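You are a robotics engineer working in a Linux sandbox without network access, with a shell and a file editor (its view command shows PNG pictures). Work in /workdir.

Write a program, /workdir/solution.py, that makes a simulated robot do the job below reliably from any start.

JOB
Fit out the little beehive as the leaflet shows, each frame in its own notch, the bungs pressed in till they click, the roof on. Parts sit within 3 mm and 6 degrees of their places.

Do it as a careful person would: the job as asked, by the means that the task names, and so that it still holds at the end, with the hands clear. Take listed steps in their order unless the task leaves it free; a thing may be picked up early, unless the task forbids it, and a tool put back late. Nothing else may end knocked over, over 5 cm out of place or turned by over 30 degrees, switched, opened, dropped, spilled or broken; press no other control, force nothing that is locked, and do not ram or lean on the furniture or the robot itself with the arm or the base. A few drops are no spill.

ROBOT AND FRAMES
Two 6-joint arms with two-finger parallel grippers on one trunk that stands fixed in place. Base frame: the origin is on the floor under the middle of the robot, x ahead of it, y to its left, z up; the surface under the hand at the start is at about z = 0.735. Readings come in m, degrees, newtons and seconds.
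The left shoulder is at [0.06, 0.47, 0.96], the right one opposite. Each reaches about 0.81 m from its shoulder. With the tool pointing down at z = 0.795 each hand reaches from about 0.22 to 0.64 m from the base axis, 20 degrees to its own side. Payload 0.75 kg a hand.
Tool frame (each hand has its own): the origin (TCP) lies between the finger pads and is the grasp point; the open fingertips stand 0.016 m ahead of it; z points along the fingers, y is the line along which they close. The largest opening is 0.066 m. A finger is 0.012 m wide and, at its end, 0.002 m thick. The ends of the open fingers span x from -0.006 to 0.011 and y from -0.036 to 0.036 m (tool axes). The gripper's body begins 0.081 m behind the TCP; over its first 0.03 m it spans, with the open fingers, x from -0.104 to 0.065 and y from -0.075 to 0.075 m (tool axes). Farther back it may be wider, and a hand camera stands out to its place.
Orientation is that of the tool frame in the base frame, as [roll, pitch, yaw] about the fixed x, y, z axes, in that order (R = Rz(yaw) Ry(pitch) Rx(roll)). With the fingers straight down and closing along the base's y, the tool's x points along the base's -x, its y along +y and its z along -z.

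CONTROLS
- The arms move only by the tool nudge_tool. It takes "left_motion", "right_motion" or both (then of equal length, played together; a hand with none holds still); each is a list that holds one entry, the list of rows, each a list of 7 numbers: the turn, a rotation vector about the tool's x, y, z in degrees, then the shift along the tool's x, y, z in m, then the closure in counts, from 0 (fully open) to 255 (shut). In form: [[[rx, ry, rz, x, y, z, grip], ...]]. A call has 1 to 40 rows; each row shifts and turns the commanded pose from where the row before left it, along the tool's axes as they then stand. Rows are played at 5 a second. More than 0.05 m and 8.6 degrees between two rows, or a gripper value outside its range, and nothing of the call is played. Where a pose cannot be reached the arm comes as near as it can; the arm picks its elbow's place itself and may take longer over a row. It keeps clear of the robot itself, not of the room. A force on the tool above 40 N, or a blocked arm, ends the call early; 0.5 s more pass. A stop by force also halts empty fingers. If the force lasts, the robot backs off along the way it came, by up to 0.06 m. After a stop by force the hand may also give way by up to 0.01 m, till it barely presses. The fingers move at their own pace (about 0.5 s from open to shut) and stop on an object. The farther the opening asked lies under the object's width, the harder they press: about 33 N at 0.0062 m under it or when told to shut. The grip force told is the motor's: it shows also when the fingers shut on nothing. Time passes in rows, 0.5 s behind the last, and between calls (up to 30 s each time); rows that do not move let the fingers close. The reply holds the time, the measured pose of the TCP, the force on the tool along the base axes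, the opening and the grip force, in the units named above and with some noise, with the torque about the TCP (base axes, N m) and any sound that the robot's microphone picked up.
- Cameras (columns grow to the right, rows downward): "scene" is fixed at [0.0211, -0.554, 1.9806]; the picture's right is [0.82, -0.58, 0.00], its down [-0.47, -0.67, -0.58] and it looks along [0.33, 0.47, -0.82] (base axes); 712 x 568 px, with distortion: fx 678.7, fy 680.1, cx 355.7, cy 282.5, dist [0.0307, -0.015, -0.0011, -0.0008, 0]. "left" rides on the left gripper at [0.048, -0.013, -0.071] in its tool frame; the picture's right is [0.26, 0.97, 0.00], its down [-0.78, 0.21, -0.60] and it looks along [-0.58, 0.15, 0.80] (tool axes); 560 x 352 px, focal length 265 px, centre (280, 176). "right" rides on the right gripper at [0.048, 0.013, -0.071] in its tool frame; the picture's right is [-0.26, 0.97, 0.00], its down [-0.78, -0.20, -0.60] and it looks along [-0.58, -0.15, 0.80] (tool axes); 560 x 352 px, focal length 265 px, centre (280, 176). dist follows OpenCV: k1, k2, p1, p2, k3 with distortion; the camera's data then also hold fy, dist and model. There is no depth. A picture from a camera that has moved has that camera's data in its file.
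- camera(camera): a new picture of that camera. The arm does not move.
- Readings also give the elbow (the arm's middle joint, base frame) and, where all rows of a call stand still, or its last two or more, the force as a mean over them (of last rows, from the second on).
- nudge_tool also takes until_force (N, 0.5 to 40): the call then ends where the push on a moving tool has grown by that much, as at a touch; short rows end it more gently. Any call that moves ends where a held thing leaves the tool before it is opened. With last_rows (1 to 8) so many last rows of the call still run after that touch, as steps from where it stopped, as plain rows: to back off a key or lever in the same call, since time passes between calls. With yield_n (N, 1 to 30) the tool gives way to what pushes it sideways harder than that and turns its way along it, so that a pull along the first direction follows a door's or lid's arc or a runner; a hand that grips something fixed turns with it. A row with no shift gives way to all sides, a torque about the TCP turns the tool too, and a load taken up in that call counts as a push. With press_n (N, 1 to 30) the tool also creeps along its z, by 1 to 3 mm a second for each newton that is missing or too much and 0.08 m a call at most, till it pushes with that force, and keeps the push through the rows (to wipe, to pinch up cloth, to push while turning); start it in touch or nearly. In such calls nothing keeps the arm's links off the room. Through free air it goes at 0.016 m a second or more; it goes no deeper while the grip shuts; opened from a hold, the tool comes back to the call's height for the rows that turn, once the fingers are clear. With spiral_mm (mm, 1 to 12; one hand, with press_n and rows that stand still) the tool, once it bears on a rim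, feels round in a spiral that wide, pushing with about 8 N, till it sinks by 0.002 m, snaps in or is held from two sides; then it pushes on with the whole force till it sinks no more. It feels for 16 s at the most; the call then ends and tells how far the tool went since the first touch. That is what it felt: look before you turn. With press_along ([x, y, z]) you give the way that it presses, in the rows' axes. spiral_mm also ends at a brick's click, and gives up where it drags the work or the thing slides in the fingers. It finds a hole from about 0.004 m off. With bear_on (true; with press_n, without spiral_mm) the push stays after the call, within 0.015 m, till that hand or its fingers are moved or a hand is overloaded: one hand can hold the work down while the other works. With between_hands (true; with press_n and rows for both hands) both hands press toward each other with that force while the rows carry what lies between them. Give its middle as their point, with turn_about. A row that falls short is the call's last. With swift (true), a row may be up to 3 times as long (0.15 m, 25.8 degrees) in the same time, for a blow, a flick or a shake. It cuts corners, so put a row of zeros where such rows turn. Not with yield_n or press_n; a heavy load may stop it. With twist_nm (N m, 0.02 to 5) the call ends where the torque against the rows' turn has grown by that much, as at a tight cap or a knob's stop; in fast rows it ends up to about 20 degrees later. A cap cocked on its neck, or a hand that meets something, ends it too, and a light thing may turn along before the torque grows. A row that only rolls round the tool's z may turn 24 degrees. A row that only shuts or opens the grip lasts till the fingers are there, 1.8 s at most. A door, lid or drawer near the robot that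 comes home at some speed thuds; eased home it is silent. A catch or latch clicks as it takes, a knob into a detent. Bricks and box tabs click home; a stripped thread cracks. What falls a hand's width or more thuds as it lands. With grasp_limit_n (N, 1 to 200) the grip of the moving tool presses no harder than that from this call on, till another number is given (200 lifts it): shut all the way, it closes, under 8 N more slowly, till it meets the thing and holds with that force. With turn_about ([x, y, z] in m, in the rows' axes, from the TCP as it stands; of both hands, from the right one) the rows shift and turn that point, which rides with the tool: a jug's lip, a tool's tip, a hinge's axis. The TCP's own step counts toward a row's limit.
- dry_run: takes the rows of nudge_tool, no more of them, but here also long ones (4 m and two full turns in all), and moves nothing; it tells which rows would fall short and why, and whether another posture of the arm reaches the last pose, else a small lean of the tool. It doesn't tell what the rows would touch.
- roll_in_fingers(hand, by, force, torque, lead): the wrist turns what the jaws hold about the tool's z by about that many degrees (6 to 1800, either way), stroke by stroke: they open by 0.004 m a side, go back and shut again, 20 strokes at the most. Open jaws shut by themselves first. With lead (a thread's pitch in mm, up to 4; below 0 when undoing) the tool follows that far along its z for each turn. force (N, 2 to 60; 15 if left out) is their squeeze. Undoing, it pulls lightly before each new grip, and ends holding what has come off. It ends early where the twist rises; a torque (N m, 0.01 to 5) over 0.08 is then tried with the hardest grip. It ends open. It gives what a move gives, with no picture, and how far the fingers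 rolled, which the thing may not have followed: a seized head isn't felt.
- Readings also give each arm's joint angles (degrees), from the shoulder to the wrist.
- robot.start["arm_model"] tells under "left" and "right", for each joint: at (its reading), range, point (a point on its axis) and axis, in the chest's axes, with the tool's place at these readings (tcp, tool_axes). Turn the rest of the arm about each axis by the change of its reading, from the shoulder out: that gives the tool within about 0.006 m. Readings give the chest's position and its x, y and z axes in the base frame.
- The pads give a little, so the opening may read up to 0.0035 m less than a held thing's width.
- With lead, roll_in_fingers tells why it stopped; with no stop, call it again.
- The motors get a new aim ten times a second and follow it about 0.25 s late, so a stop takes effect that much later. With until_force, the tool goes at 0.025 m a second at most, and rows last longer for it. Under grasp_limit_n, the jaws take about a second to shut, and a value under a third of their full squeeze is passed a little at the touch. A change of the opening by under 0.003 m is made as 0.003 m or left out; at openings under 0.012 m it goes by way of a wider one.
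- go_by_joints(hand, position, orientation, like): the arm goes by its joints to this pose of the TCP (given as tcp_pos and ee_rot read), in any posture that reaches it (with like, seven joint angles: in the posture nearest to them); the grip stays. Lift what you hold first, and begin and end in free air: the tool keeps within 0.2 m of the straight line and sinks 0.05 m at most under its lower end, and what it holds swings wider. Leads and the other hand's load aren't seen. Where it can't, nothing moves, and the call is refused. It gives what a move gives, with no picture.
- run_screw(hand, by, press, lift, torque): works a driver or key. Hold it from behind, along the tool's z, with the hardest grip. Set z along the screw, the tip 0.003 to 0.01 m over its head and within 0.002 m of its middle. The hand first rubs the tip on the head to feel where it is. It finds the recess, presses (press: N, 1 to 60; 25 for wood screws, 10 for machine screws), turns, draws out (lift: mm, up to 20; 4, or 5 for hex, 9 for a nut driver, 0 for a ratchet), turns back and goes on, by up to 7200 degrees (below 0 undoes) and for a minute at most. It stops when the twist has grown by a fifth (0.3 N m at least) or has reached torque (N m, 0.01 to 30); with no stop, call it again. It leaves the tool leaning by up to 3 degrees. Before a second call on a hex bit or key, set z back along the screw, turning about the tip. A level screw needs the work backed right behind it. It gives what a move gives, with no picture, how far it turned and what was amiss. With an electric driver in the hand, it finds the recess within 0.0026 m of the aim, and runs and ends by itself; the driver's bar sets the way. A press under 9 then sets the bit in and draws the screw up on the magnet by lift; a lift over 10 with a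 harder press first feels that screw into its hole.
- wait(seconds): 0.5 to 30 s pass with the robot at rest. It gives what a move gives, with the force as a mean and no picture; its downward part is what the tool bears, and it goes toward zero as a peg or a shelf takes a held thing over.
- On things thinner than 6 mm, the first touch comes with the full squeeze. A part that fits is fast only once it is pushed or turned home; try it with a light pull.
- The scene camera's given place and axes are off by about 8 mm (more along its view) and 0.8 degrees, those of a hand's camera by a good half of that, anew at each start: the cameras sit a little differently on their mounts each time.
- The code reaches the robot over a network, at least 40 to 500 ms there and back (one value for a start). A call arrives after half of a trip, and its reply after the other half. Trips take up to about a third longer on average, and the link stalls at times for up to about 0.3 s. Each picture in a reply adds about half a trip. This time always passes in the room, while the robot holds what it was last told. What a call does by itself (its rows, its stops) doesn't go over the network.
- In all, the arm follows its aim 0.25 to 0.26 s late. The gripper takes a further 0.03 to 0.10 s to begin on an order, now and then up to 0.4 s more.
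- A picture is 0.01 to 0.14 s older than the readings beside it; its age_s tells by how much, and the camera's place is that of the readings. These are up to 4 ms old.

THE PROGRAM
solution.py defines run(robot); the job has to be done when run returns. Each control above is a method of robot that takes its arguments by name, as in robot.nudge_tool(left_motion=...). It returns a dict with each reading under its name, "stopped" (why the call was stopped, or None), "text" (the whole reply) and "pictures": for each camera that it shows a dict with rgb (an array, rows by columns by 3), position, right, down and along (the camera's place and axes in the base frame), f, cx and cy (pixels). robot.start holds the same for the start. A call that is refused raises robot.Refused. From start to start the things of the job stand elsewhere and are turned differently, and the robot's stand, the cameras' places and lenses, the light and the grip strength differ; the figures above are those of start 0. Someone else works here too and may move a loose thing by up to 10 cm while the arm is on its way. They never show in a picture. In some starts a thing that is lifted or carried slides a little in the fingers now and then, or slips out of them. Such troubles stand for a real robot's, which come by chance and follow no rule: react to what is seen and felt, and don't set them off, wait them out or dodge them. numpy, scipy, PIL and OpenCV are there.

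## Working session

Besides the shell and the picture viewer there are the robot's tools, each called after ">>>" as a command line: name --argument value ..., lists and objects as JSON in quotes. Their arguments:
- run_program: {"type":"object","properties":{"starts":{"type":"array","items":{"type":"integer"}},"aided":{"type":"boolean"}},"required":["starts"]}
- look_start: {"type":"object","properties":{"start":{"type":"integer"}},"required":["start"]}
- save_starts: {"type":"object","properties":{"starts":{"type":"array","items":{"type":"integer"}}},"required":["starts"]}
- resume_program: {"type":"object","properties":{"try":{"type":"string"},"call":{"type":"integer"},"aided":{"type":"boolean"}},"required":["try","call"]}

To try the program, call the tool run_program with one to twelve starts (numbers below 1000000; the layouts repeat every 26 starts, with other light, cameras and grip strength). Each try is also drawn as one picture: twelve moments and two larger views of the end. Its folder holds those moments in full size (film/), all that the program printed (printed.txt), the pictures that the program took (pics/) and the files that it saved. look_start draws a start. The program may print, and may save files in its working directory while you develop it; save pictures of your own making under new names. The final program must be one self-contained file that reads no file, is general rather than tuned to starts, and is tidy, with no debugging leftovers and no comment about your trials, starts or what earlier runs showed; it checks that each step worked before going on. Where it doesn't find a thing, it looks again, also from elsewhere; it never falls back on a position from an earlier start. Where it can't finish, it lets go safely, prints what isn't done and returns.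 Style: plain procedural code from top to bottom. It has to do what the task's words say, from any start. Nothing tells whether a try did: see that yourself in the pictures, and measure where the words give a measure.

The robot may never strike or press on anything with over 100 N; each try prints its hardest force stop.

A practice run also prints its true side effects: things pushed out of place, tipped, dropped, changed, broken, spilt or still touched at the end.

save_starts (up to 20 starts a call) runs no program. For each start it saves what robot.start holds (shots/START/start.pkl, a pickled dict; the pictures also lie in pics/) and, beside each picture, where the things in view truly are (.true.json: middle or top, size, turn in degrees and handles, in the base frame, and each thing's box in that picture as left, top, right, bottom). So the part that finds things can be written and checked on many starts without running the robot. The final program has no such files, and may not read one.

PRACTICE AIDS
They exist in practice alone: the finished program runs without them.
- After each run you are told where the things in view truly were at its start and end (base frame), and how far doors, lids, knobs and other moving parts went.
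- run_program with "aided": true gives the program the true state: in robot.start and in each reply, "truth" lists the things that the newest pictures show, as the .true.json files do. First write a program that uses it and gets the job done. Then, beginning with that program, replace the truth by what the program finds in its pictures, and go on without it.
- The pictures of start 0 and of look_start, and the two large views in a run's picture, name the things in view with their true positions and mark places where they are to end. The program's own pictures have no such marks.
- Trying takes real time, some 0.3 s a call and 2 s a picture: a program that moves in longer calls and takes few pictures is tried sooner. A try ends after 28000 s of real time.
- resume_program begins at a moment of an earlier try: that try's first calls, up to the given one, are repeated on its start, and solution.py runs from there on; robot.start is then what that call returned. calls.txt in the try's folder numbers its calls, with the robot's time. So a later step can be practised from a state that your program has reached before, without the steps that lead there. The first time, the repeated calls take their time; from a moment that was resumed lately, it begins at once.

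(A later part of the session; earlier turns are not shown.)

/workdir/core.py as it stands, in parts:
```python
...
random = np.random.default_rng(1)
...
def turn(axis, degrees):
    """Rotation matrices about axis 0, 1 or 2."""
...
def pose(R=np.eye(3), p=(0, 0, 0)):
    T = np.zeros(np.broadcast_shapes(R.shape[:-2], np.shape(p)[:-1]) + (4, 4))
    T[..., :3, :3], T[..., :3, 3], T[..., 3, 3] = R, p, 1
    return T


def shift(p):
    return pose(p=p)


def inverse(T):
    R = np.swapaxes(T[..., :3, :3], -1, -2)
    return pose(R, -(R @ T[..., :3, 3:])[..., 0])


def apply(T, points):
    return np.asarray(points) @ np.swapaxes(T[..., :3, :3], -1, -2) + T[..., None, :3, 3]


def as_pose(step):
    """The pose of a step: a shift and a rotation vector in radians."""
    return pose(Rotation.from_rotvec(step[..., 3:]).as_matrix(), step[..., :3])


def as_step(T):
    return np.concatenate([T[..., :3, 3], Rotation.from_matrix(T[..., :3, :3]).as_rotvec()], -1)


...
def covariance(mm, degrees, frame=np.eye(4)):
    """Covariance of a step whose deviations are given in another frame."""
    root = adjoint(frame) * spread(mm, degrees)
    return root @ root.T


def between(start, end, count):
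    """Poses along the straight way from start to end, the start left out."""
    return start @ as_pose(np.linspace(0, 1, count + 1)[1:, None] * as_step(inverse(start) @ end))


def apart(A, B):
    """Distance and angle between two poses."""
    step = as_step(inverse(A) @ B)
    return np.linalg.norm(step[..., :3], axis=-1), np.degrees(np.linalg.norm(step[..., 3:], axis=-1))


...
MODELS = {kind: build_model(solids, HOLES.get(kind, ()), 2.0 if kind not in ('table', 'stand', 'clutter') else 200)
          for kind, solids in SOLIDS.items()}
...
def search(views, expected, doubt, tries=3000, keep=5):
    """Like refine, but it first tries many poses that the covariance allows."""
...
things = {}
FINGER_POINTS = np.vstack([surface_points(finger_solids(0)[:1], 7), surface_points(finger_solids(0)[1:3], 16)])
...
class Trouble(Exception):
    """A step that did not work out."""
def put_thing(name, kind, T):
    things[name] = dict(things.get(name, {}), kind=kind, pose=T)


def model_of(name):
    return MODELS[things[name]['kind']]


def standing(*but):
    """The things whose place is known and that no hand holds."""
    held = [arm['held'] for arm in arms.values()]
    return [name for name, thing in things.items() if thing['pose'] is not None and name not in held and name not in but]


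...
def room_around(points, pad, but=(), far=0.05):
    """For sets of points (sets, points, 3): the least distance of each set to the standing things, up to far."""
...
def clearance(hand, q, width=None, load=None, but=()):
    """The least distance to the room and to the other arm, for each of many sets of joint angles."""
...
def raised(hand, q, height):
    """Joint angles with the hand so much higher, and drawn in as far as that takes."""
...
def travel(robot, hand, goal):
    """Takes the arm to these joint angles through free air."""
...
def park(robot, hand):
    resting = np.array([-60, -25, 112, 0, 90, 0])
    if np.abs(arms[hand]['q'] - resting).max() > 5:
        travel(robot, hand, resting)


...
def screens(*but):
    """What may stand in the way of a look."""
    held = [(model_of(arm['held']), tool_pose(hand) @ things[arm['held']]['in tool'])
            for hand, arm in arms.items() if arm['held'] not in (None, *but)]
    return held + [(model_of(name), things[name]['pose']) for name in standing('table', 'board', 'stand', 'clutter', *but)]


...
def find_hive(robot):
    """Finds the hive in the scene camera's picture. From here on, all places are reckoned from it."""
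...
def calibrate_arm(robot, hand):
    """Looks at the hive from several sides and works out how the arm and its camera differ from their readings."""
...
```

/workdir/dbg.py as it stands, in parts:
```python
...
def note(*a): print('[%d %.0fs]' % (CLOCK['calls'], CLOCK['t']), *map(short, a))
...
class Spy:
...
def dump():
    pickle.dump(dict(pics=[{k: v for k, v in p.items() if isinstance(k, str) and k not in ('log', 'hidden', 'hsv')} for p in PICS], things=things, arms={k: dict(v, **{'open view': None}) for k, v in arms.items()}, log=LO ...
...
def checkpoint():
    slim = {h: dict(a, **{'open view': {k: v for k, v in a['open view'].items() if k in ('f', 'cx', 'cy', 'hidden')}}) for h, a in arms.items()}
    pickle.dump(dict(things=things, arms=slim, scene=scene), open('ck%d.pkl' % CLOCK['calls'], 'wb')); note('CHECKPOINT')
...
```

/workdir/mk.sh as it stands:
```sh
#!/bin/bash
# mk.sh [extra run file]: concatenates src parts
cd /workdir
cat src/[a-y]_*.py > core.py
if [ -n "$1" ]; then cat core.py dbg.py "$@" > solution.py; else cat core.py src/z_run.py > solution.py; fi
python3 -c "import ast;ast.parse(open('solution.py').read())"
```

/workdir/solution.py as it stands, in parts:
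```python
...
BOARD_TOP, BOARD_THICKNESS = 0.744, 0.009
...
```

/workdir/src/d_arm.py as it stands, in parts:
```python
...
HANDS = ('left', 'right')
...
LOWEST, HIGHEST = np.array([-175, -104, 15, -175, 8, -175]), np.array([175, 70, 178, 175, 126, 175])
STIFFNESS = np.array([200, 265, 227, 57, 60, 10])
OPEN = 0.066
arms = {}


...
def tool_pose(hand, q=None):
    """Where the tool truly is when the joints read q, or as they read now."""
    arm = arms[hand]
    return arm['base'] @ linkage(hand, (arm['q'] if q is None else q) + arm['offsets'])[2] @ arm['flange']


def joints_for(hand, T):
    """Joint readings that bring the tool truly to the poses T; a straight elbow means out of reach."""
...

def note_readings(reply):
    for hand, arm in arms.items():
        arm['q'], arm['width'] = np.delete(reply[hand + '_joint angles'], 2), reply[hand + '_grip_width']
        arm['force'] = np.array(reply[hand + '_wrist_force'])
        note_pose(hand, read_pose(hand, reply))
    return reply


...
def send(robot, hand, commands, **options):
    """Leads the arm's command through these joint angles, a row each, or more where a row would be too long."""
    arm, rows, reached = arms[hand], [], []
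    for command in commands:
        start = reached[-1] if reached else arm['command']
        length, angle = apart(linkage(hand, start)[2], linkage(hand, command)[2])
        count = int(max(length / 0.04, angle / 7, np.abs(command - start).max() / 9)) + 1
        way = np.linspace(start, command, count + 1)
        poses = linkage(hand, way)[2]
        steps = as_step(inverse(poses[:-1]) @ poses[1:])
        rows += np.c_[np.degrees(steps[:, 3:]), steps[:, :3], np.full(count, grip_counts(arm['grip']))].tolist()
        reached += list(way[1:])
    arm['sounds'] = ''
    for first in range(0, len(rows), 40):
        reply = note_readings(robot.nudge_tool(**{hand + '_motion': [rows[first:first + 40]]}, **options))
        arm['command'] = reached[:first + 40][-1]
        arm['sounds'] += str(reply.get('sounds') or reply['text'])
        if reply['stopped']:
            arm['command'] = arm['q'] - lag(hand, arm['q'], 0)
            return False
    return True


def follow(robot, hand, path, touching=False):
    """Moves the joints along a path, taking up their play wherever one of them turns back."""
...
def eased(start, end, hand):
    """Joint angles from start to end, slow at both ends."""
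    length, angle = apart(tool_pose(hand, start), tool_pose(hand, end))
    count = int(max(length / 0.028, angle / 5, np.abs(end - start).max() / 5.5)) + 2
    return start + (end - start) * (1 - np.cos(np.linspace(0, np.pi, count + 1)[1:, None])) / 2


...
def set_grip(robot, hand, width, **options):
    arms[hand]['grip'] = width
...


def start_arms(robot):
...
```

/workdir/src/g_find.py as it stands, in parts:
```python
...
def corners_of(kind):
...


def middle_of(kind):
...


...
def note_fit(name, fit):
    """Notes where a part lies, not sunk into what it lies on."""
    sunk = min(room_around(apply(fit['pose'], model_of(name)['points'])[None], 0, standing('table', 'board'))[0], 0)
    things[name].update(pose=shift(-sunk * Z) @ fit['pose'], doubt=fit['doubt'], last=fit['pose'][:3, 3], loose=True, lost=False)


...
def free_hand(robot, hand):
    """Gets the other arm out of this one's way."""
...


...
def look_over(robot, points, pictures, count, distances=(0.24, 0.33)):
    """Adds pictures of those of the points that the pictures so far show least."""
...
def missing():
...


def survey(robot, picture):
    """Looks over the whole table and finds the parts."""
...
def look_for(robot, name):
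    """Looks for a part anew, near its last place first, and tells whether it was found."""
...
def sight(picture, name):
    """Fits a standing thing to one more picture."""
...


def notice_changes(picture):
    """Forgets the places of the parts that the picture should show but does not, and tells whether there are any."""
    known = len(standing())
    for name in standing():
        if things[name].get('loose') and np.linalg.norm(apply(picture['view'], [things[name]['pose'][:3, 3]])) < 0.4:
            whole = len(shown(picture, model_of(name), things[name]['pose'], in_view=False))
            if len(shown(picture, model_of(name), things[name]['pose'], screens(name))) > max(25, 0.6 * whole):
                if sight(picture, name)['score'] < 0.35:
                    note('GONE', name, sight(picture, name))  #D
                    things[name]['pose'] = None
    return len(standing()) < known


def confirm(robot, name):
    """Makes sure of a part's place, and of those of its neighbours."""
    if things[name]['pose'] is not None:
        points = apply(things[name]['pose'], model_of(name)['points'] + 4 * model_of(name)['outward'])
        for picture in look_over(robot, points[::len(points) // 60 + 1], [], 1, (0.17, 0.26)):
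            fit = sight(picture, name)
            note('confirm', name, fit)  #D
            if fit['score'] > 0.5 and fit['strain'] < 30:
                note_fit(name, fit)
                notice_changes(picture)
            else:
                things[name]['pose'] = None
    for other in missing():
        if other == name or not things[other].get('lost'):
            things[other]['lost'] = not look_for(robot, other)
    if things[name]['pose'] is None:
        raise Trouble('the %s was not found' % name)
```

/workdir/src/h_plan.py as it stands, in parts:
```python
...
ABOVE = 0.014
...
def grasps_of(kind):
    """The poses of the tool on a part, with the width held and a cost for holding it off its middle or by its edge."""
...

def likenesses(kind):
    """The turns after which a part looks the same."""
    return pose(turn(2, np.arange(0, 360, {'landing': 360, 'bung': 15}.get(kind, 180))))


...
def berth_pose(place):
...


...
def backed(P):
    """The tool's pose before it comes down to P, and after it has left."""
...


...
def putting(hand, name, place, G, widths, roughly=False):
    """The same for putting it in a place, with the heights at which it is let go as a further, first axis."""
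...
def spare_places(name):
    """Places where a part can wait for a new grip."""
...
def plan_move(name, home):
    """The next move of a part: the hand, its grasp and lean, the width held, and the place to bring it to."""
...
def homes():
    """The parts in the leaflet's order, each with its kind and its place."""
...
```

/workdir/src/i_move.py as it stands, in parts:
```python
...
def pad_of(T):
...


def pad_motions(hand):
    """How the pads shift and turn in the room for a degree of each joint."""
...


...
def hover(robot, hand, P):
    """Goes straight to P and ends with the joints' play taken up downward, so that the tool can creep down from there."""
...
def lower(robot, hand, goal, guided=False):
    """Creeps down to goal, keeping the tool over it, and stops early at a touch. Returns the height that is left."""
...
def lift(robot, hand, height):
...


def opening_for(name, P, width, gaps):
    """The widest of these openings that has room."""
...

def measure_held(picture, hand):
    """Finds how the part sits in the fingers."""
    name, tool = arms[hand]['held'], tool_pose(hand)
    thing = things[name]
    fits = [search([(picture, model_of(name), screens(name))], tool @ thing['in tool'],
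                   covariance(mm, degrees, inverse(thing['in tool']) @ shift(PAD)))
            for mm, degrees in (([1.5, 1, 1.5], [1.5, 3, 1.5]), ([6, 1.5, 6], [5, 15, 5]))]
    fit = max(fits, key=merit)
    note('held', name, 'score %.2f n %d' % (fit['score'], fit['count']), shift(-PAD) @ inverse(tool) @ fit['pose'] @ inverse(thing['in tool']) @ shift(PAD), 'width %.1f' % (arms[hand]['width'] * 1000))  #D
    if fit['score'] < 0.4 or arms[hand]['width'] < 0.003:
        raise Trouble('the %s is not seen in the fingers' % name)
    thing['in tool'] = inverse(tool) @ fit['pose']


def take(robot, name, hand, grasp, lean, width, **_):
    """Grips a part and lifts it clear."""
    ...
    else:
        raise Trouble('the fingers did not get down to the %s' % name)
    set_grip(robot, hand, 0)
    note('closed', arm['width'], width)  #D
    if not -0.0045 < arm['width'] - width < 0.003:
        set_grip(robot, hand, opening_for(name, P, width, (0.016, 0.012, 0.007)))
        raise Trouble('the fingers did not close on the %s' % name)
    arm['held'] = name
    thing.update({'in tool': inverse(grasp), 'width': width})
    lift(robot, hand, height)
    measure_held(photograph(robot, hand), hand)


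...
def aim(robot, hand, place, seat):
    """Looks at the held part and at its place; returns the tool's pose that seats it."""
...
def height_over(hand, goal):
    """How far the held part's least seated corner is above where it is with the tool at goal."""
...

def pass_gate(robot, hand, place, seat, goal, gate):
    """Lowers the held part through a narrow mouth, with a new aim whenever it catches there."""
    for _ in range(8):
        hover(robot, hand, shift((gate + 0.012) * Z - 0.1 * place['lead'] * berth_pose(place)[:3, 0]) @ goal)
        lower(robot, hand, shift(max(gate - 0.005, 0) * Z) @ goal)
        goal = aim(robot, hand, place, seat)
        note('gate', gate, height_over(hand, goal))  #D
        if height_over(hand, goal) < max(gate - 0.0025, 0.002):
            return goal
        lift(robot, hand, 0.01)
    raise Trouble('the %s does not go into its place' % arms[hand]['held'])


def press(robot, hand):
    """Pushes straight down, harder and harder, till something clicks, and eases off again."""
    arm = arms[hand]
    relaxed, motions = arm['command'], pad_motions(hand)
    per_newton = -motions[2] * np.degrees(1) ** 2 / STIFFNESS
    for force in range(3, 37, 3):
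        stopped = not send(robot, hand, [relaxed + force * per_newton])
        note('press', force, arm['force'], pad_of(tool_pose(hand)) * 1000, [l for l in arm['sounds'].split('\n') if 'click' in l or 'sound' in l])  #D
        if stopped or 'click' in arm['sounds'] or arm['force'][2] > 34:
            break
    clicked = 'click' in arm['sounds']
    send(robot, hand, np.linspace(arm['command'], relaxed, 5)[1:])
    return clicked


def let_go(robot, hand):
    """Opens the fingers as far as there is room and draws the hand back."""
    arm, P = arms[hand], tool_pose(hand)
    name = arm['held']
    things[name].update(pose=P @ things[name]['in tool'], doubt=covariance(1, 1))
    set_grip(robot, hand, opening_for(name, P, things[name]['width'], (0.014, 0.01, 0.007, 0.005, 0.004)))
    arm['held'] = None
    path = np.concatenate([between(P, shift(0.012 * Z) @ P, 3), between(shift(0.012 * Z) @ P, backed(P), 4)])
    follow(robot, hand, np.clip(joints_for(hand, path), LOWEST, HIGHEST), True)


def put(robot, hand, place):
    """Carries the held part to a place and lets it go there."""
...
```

```bash
cd /workdir
rm -rf v/src_bak2; cp -r src v/src_bak2
python3 - <<'EOF'
import re
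def sub(path, old, new):
    s=open(path).read(); assert s.count(old)==1,(path,old,s.count(old)); open(path,'w').write(s.replace(old,new))
d='src/d_arm.py'
sub(d,"""    arm['sounds'] = ''
""","")
sub(d,"""        arm['sounds'] += str(reply.get('sounds') or reply['text'])
""","")
sub(d,"""def note_readings(reply):
""","""def note_readings(reply):
    sounds.append(str(reply.get('heard')))
""")
sub(d,"arms = {}\n","arms, sounds = {}, []\n")

g='src/g_find.py'
s=open(g).read()
i=s.index("def confirm(")
s=s[:i]+'''def follow_hive(picture):
    """Notes where the hive has got to if it was pushed, and sets the picture's view right by it."""
    T = things['hive']['pose']
    views, wobble = [(picture, MODELS['hive'], screens('hive'))], covariance(0.8, 0.2, inverse(picture['view'] @ T))
    for mm, degrees, tries in ((2, 1, 500), (50, 12, 40000)):
        push = covariance([mm, mm, 0], [0, 0, degrees])
        fit = search(views, T, push + wobble, tries)
        note('hive', mm, 'score %.2f n %d' % (fit['score'], fit['count']), inverse(T) @ fit['pose'])  #D
        if fit['count'] < 150:
            return
        if fit['score'] > 0.55:
            moved = T @ as_pose(push @ np.linalg.solve(push + wobble, as_step(inverse(T) @ fit['pose'])))
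            if np.abs(apply(moved - T, corners_of('hive'))).max() > 0.0012:
                note('HIVE MOVED', inverse(T) @ moved)  #D
                for name in standing():
                    if name == 'hive' or things[name].get('on hive'):
                        things[name]['pose'] = moved @ inverse(T) @ things[name]['pose']
            picture['view'] = picture['view'] @ fit['pose'] @ inverse(things['hive']['pose'])
            return


def confirm(robot, name):
    """Makes sure of a part's place, and of those of its neighbours."""
    thing = things[name]
    if thing['pose'] is not None:
        points = [apply(things[one]['pose'], model_of(one)['points'] + 4 * model_of(one)['outward'])
                  for one in [name] + ['hive'] * thing['on hive']]
        points = np.vstack([some[::len(some) // 60 + 1] for some in points])
        for picture in look_over(robot, points, [], 1, (0.17, 0.26)):
            if thing['on hive']:
                follow_hive(picture)
            fit = sight(picture, name)
            note('confirm', name, fit)  #D
            if fit['score'] > 0.5 and fit['strain'] < 30:
                note_fit(name, fit)
                notice_changes(picture)
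            else:
                thing['pose'] = None
    for other in missing():
        if other == name or not things[other].get('lost'):
            things[other]['lost'] = not look_for(robot, other)
    if thing['pose'] is None:
        raise Trouble('the %s was not found' % name)

'''
s=s.replace("last=fit['pose'][:3, 3], loose=True, lost=False)","last=fit['pose'][:3, 3], lost=False)")
s=s.replace("""        if things[name].get('loose') and np""","""        if 'last' in things[name] and not things[name]['on hive'] and np""")
s=s.replace("""    sunk = min(room_around(apply(fit['pose'], model_of(name)['points'])[None], 0, standing('table', 'board'))[0], 0)
""","""    sunk = min(room_around(apply(fit['pose'], model_of(name)['points'])[None], 0, standing('table', 'board'))[0], 0)
    things[name]['on hive'] = room_around(apply(fit['pose'], model_of(name)['points'])[None], 0, standing('hive'))[0] < 0.003
""")
open(g,'w').write(s)

m='src/i_move.py'
s=open(m).read()
i=s.index("def pass_gate(")
s=s[:i]+'''def pass_gate(robot, hand, place, seat, goal, gate):
    """Lowers the held part through a narrow mouth, with a new aim whenever it catches there."""
    for attempt in range(8):
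        goal = shift(random.normal(size=3) * [1, 1, 0] * 0.0003 * max(attempt - 2, 0)) @ goal
        hover(robot, hand, shift((gate + 0.012) * Z - 0.1 * place['lead'] * berth_pose(place)[:3, 0]) @ goal)
        lower(robot, hand, shift(max(gate - 0.005, 0) * Z) @ goal)
        goal = aim(robot, hand, place, seat)
        note('gate', gate, height_over(hand, goal))  #D
        if height_over(hand, goal) < max(gate - 0.002, 0.002):
            return goal
        lift(robot, hand, 0.01)
    raise Trouble('the %s does not go into its place' % arms[hand]['held'])


def back_off(robot, hand):
    P = tool_pose(hand)
    path = np.concatenate([between(P, shift(0.012 * Z) @ P, 3), between(shift(0.012 * Z) @ P, backed(P), 4)])
    follow(robot, hand, np.clip(joints_for(hand, path), LOWEST, HIGHEST), True)


def let_go(robot, hand):
    """Opens the fingers as far as there is room and draws the hand back."""
    arm, P = arms[hand], tool_pose(hand)
    name = arm['held']
    thing = things[name]
    thing.update(pose=P @ thing['in tool'], last=pad_of(P), doubt=covariance([2, 2, 5], 3))
    set_grip(robot, hand, opening_for(name, P, thing['width'], (0.014, 0.01, 0.007, 0.005, 0.004)))
    arm['held'] = None
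    back_off(robot, hand)


def way_in(hand, place):
    """With the present grip: the cost of putting the held part in a place, its seat there, and the height to let it go at."""
    name = arms[hand]['held']
    thing = things[name]
    _, q, cost = putting(hand, name, place, inverse(thing['in tool'])[None], np.array([thing['width']]))
    cost += np.abs(q - arms[hand]['q']).sum(-1) / 500
    drop, like, _ = np.unravel_index(cost.argmin(), cost.shape)
    return cost.min(), place['pose'] @ likenesses(thing['kind'])[like], place['drops'][drop]


def put(robot, hand, place):
    """Carries the held part to a place and lets it go there."""
    name = arms[hand]['held']
    thing = things[name]
    _, seat, drop = way_in(hand, place)
    above = (place['gates'][0] + ABOVE) * Z - place['lead'] * berth_pose(place)[:3, 0]
    travel(robot, hand, joints_for(hand, shift(above) @ things[place['base']]['pose'] @ seat @ inverse(thing['in tool'])))
    goal = aim(robot, hand, place, seat)
    cost, _, drop = way_in(hand, place)
    if not np.isfinite(cost):
        raise Trouble('the %s has slid in the fingers' % name)
    for gate in place['gates']:
        goal = pass_gate(robot, hand, place, seat, goal, gate)
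    left = lower(robot, hand, shift(drop * Z) @ goal, True)
    note('seated', name, 'drop', drop, 'left %.1f' % (left * 1000))  #D
    let_go(robot, hand)
    thing.update({'pose': things[place['base']]['pose'] @ seat, 'on hive': place['base'] != 'table'})


def press(robot, hand, force):
    """Pushes straight down, by steps up to this force, and tells whether something clicked."""
    arm, start = arms[hand], tool_pose(hand)
    for _ in range(0, force, 3):
        now, motions = tool_pose(hand), pad_motions(hand)
        error, twist = pad_of(start) - pad_of(now), as_step(start @ inverse(now))[3:]
        push = -3 * motions[2] * np.degrees(1) ** 2 / STIFFNESS
        free = send(robot, hand, [arm['command'] + push + np.linalg.solve(motions, np.r_[0.3 * error[:2], 0, 0.4 * twist])])
        if clicked() or not free or arm['force'][2] > 33:
            break
    note('press', force, arm['force'], sounds[-1])  #D


def clicked():
    return any('snap' in sound or 'click' in sound for sound in sounds)


def press_home(robot, name, home):
    """Presses a bung in with the fingertips, on either side in turn, as it goes in askew. Tells whether it is home."""
    G, widths, _ = grasps_of('bung')
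    options = [(hand, *putting(hand, name, home, G, widths)) for hand in HANDS]
    hand, P, _, cost = min(options, key=lambda option: option[3].min())
    P = P.reshape(-1, 4, 4)[cost.argmin()]
    tip = min(apply(P, FINGER_POINTS * [1, 0, 1]), key=lambda point: point[2])
    goal = shift(berth_pose(home)[:3, 3] + corners_of('bung')[:, 2].max() * Z - tip) @ P
    free_hand(robot, hand)
    arms[hand]['grip'] = 0.012
    travel(robot, hand, joints_for(hand, backed(goal)))
    sounds.clear()
    heights = []
    for turn_, force in enumerate((12, 24, 27, 30, 30, 30)):
        spot = shift(0.006 * (-1) ** turn_ * np.cross(Z, P[:3, 1])) @ goal
        hover(robot, hand, shift(0.018 * Z) @ spot)
        heights.append(lower(robot, hand, spot))
        press(robot, hand, force)
        lift(robot, hand, 0.025)
        note('bung heights', np.array(heights) * 1000)  #D
        if clicked() or (turn_ > 1 and max(heights[-2:]) < 0.001):
            return True
    return False

'''
s=s.replace("thing.update({'in tool': inverse(grasp), 'width': width})","thing.update({'in tool': inverse(grasp), 'width': width, 'on hive': False})")
s=s.replace("""    thing['in tool'] = inverse(tool) @ fit['pose']
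""","""    poses = fit['pose'] @ likenesses(thing['kind'], 1)
    thing['in tool'] = inverse(tool) @ poses[apart(tool @ thing['in tool'], poses)[1].argmin()]
""")
open(m,'w').write(s)
sub('src/h_plan.py','''def likenesses(kind):
    """The turns after which a part looks the same."""
    return pose(turn(2, np.arange(0, 360, {'landing': 360, 'bung': 15}.get(kind, 180))))''','''def likenesses(kind, gap=15):
    """The turns after which a part looks the same."""
    return pose(turn(2, np.arange(0, 360, {'landing': 360, 'bung': gap}.get(kind, 180))))''')
EOF
cat > src/j_job.py <<'EOF'
# ---------------------------------------------------------------- the job

def is_home(name, home):
    """Whether a part sits in its place; for a bung, whether it stands in its hole."""
    kind = things[name]['kind']
    offsets = inverse(berth_pose(home)) @ things[name]['pose'] @ likenesses(kind, 1)
    miss = apply(offsets[0], [middle_of(kind)])[0] - middle_of(kind) if kind != 'landing' else offsets[0, :3, 3]
    angle = apart(np.eye(4), offsets)[1].min()
    if np.linalg.norm(miss) < 0.02: note('MISS', name, miss * 1000, angle)  #D
    if kind == 'bung':
        return np.hypot(*miss[:2]) < 0.004 and abs(miss[2]) < 0.01 and angle < 20
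    return np.linalg.norm(miss) < 0.0022 and angle < 3.5


def holder():
    return next((hand for hand, arm in arms.items() if arm['held']), None)


def set_down(robot, hand, places):
    """Puts the held part in the first of these places that its grip allows, or else in a spare one."""
    name = arms[hand]['held']
    place = next((place for place in places if np.isfinite(way_in(hand, place)[0])), None)
    if place is None:
        place = min(spare_places(name), key=lambda place: way_in(hand, place)[0], default=None)
    if place is None or not np.isfinite(way_in(hand, place)[0]):
        raise Trouble('the %s cannot be put down with this grip' % name)
    put(robot, hand, place)


def recover(robot):
    """After a step that went wrong: notes a part that has slipped out, and draws the hands back from what they are near."""
    note_readings(robot.wait(seconds=1))
    for hand, arm in arms.items():
        name = arm['held']
        if name and arm['width'] < 0.003:
            print('The %s slipped out of the fingers.' % name)
            things[name].update(pose=None, last=pad_of(tool_pose(hand)))
            arm['held'] = None
        for _ in range(4):
            if clearance(hand, arm['q'][None])[0] < 0.012:
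                follow(robot, hand, eased(arm['q'], raised(hand, arm['q'], 0.03), hand), True)


def bring(robot, name, home):
    """Goes on till a part is seen to be in its place."""
    places = [home]
    for _ in range(14):
        try:
            if not holder():
                confirm(robot, name)
                if is_home(name, home):
                    if things[name]['kind'] != 'bung' or press_home(robot, name, home):
                        return
                    continue
                move = plan_move(name, home)
                places = [move['place'], home]
                take(robot, name, **move)
            set_down(robot, holder(), places)
        except Trouble as trouble:
            print('Trying again: %s.' % trouble)
            note('TROUBLE', trouble)  #D
            recover(robot)
    raise Trouble('the %s could not be put in its place' % name)


def get_ready(robot):
    start_arms(robot)
    for hand in HANDS:
        park(robot, hand)
    picture = find_hive(robot)
    for hand in HANDS:
        calibrate_arm(robot, hand)
        park(robot, hand)
    for name, kind, _ in homes():
        put_thing(name, kind, None)
    survey(robot, picture)


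def run(robot):
    left = [name for name, _, _ in homes()]
    try:
        get_ready(robot)
        for name, _, home in homes():
            checkpoint()  #D
            bring(robot, name, home)
            left.remove(name)
    except (Trouble, robot.Refused) as trouble:
        print('Stopped: %s.' % trouble)
    for hand in HANDS:
        park(robot, hand)
    print('Not done: %s.' % ', '.join(left) if left else 'The hive is fitted out.')
EOF
cat x4.py | head -30
cat > xr.py <<'EOF'
_run = run
def run(robot):
    try: _run(Spy(robot))
    finally: dump()
EOF
./mk.sh xr.py
```

```text
def run(robot):
    robot = Spy(robot)
    try:
        start_arms(robot)
        for h in HANDS: park(robot, h)
        picture = find_hive(robot)
        for h in HANDS:
            free_hand(robot, h); calibrate_arm(robot, h)
        for name, kind, _ in homes(): put_thing(name, kind, None)
        survey(robot, picture)
        for name, kind, home in homes()[:9]:
            checkpoint()
            for leg in range(2):
                confirm(robot, name)
                hand, P, width, place = plan_move(name, home)
                note('PLAN', name, hand, PLANNED[0], P, place is home)
                take(robot, hand, name, P, width)
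                put(robot, hand, place)
                if place is home: break
        checkpoint()
    finally:
        dump()
```

```bash
cd /workdir && python3 - <<'EOF'
def sub(path, old, new):
    s=open(path).read(); assert s.count(old)==1,(path,old,s.count(old)); open(path,'w').write(s.replace(old,new))
sub('src/g_find.py',"""    sunk = min(room_around(apply(fit['pose'], model_of(name)['points'])[None], 0, standing('table', 'board'))[0], 0)
    things[name]['on hive'] = room_around(apply(fit['pose'], model_of(name)['points'])[None], 0, standing('hive'))[0] < 0.003
""","""    points = apply(fit['pose'], model_of(name)['points'])
    sunk = min(room_around(points[None], 0, standing('table', 'board'))[0], 0)
    over = np.abs(points.mean(0) - things['hive']['pose'][:3, 3])[:2].max() < 0.13
    things[name]['on hive'] = bool(over and points[:, 2].min() > BOARD_TOP + 0.008)
""")
EOF
./mk.sh xr.py && python3 -m pyflakes solution.py 2>/dev/null | head
```

```text
(no output)
```

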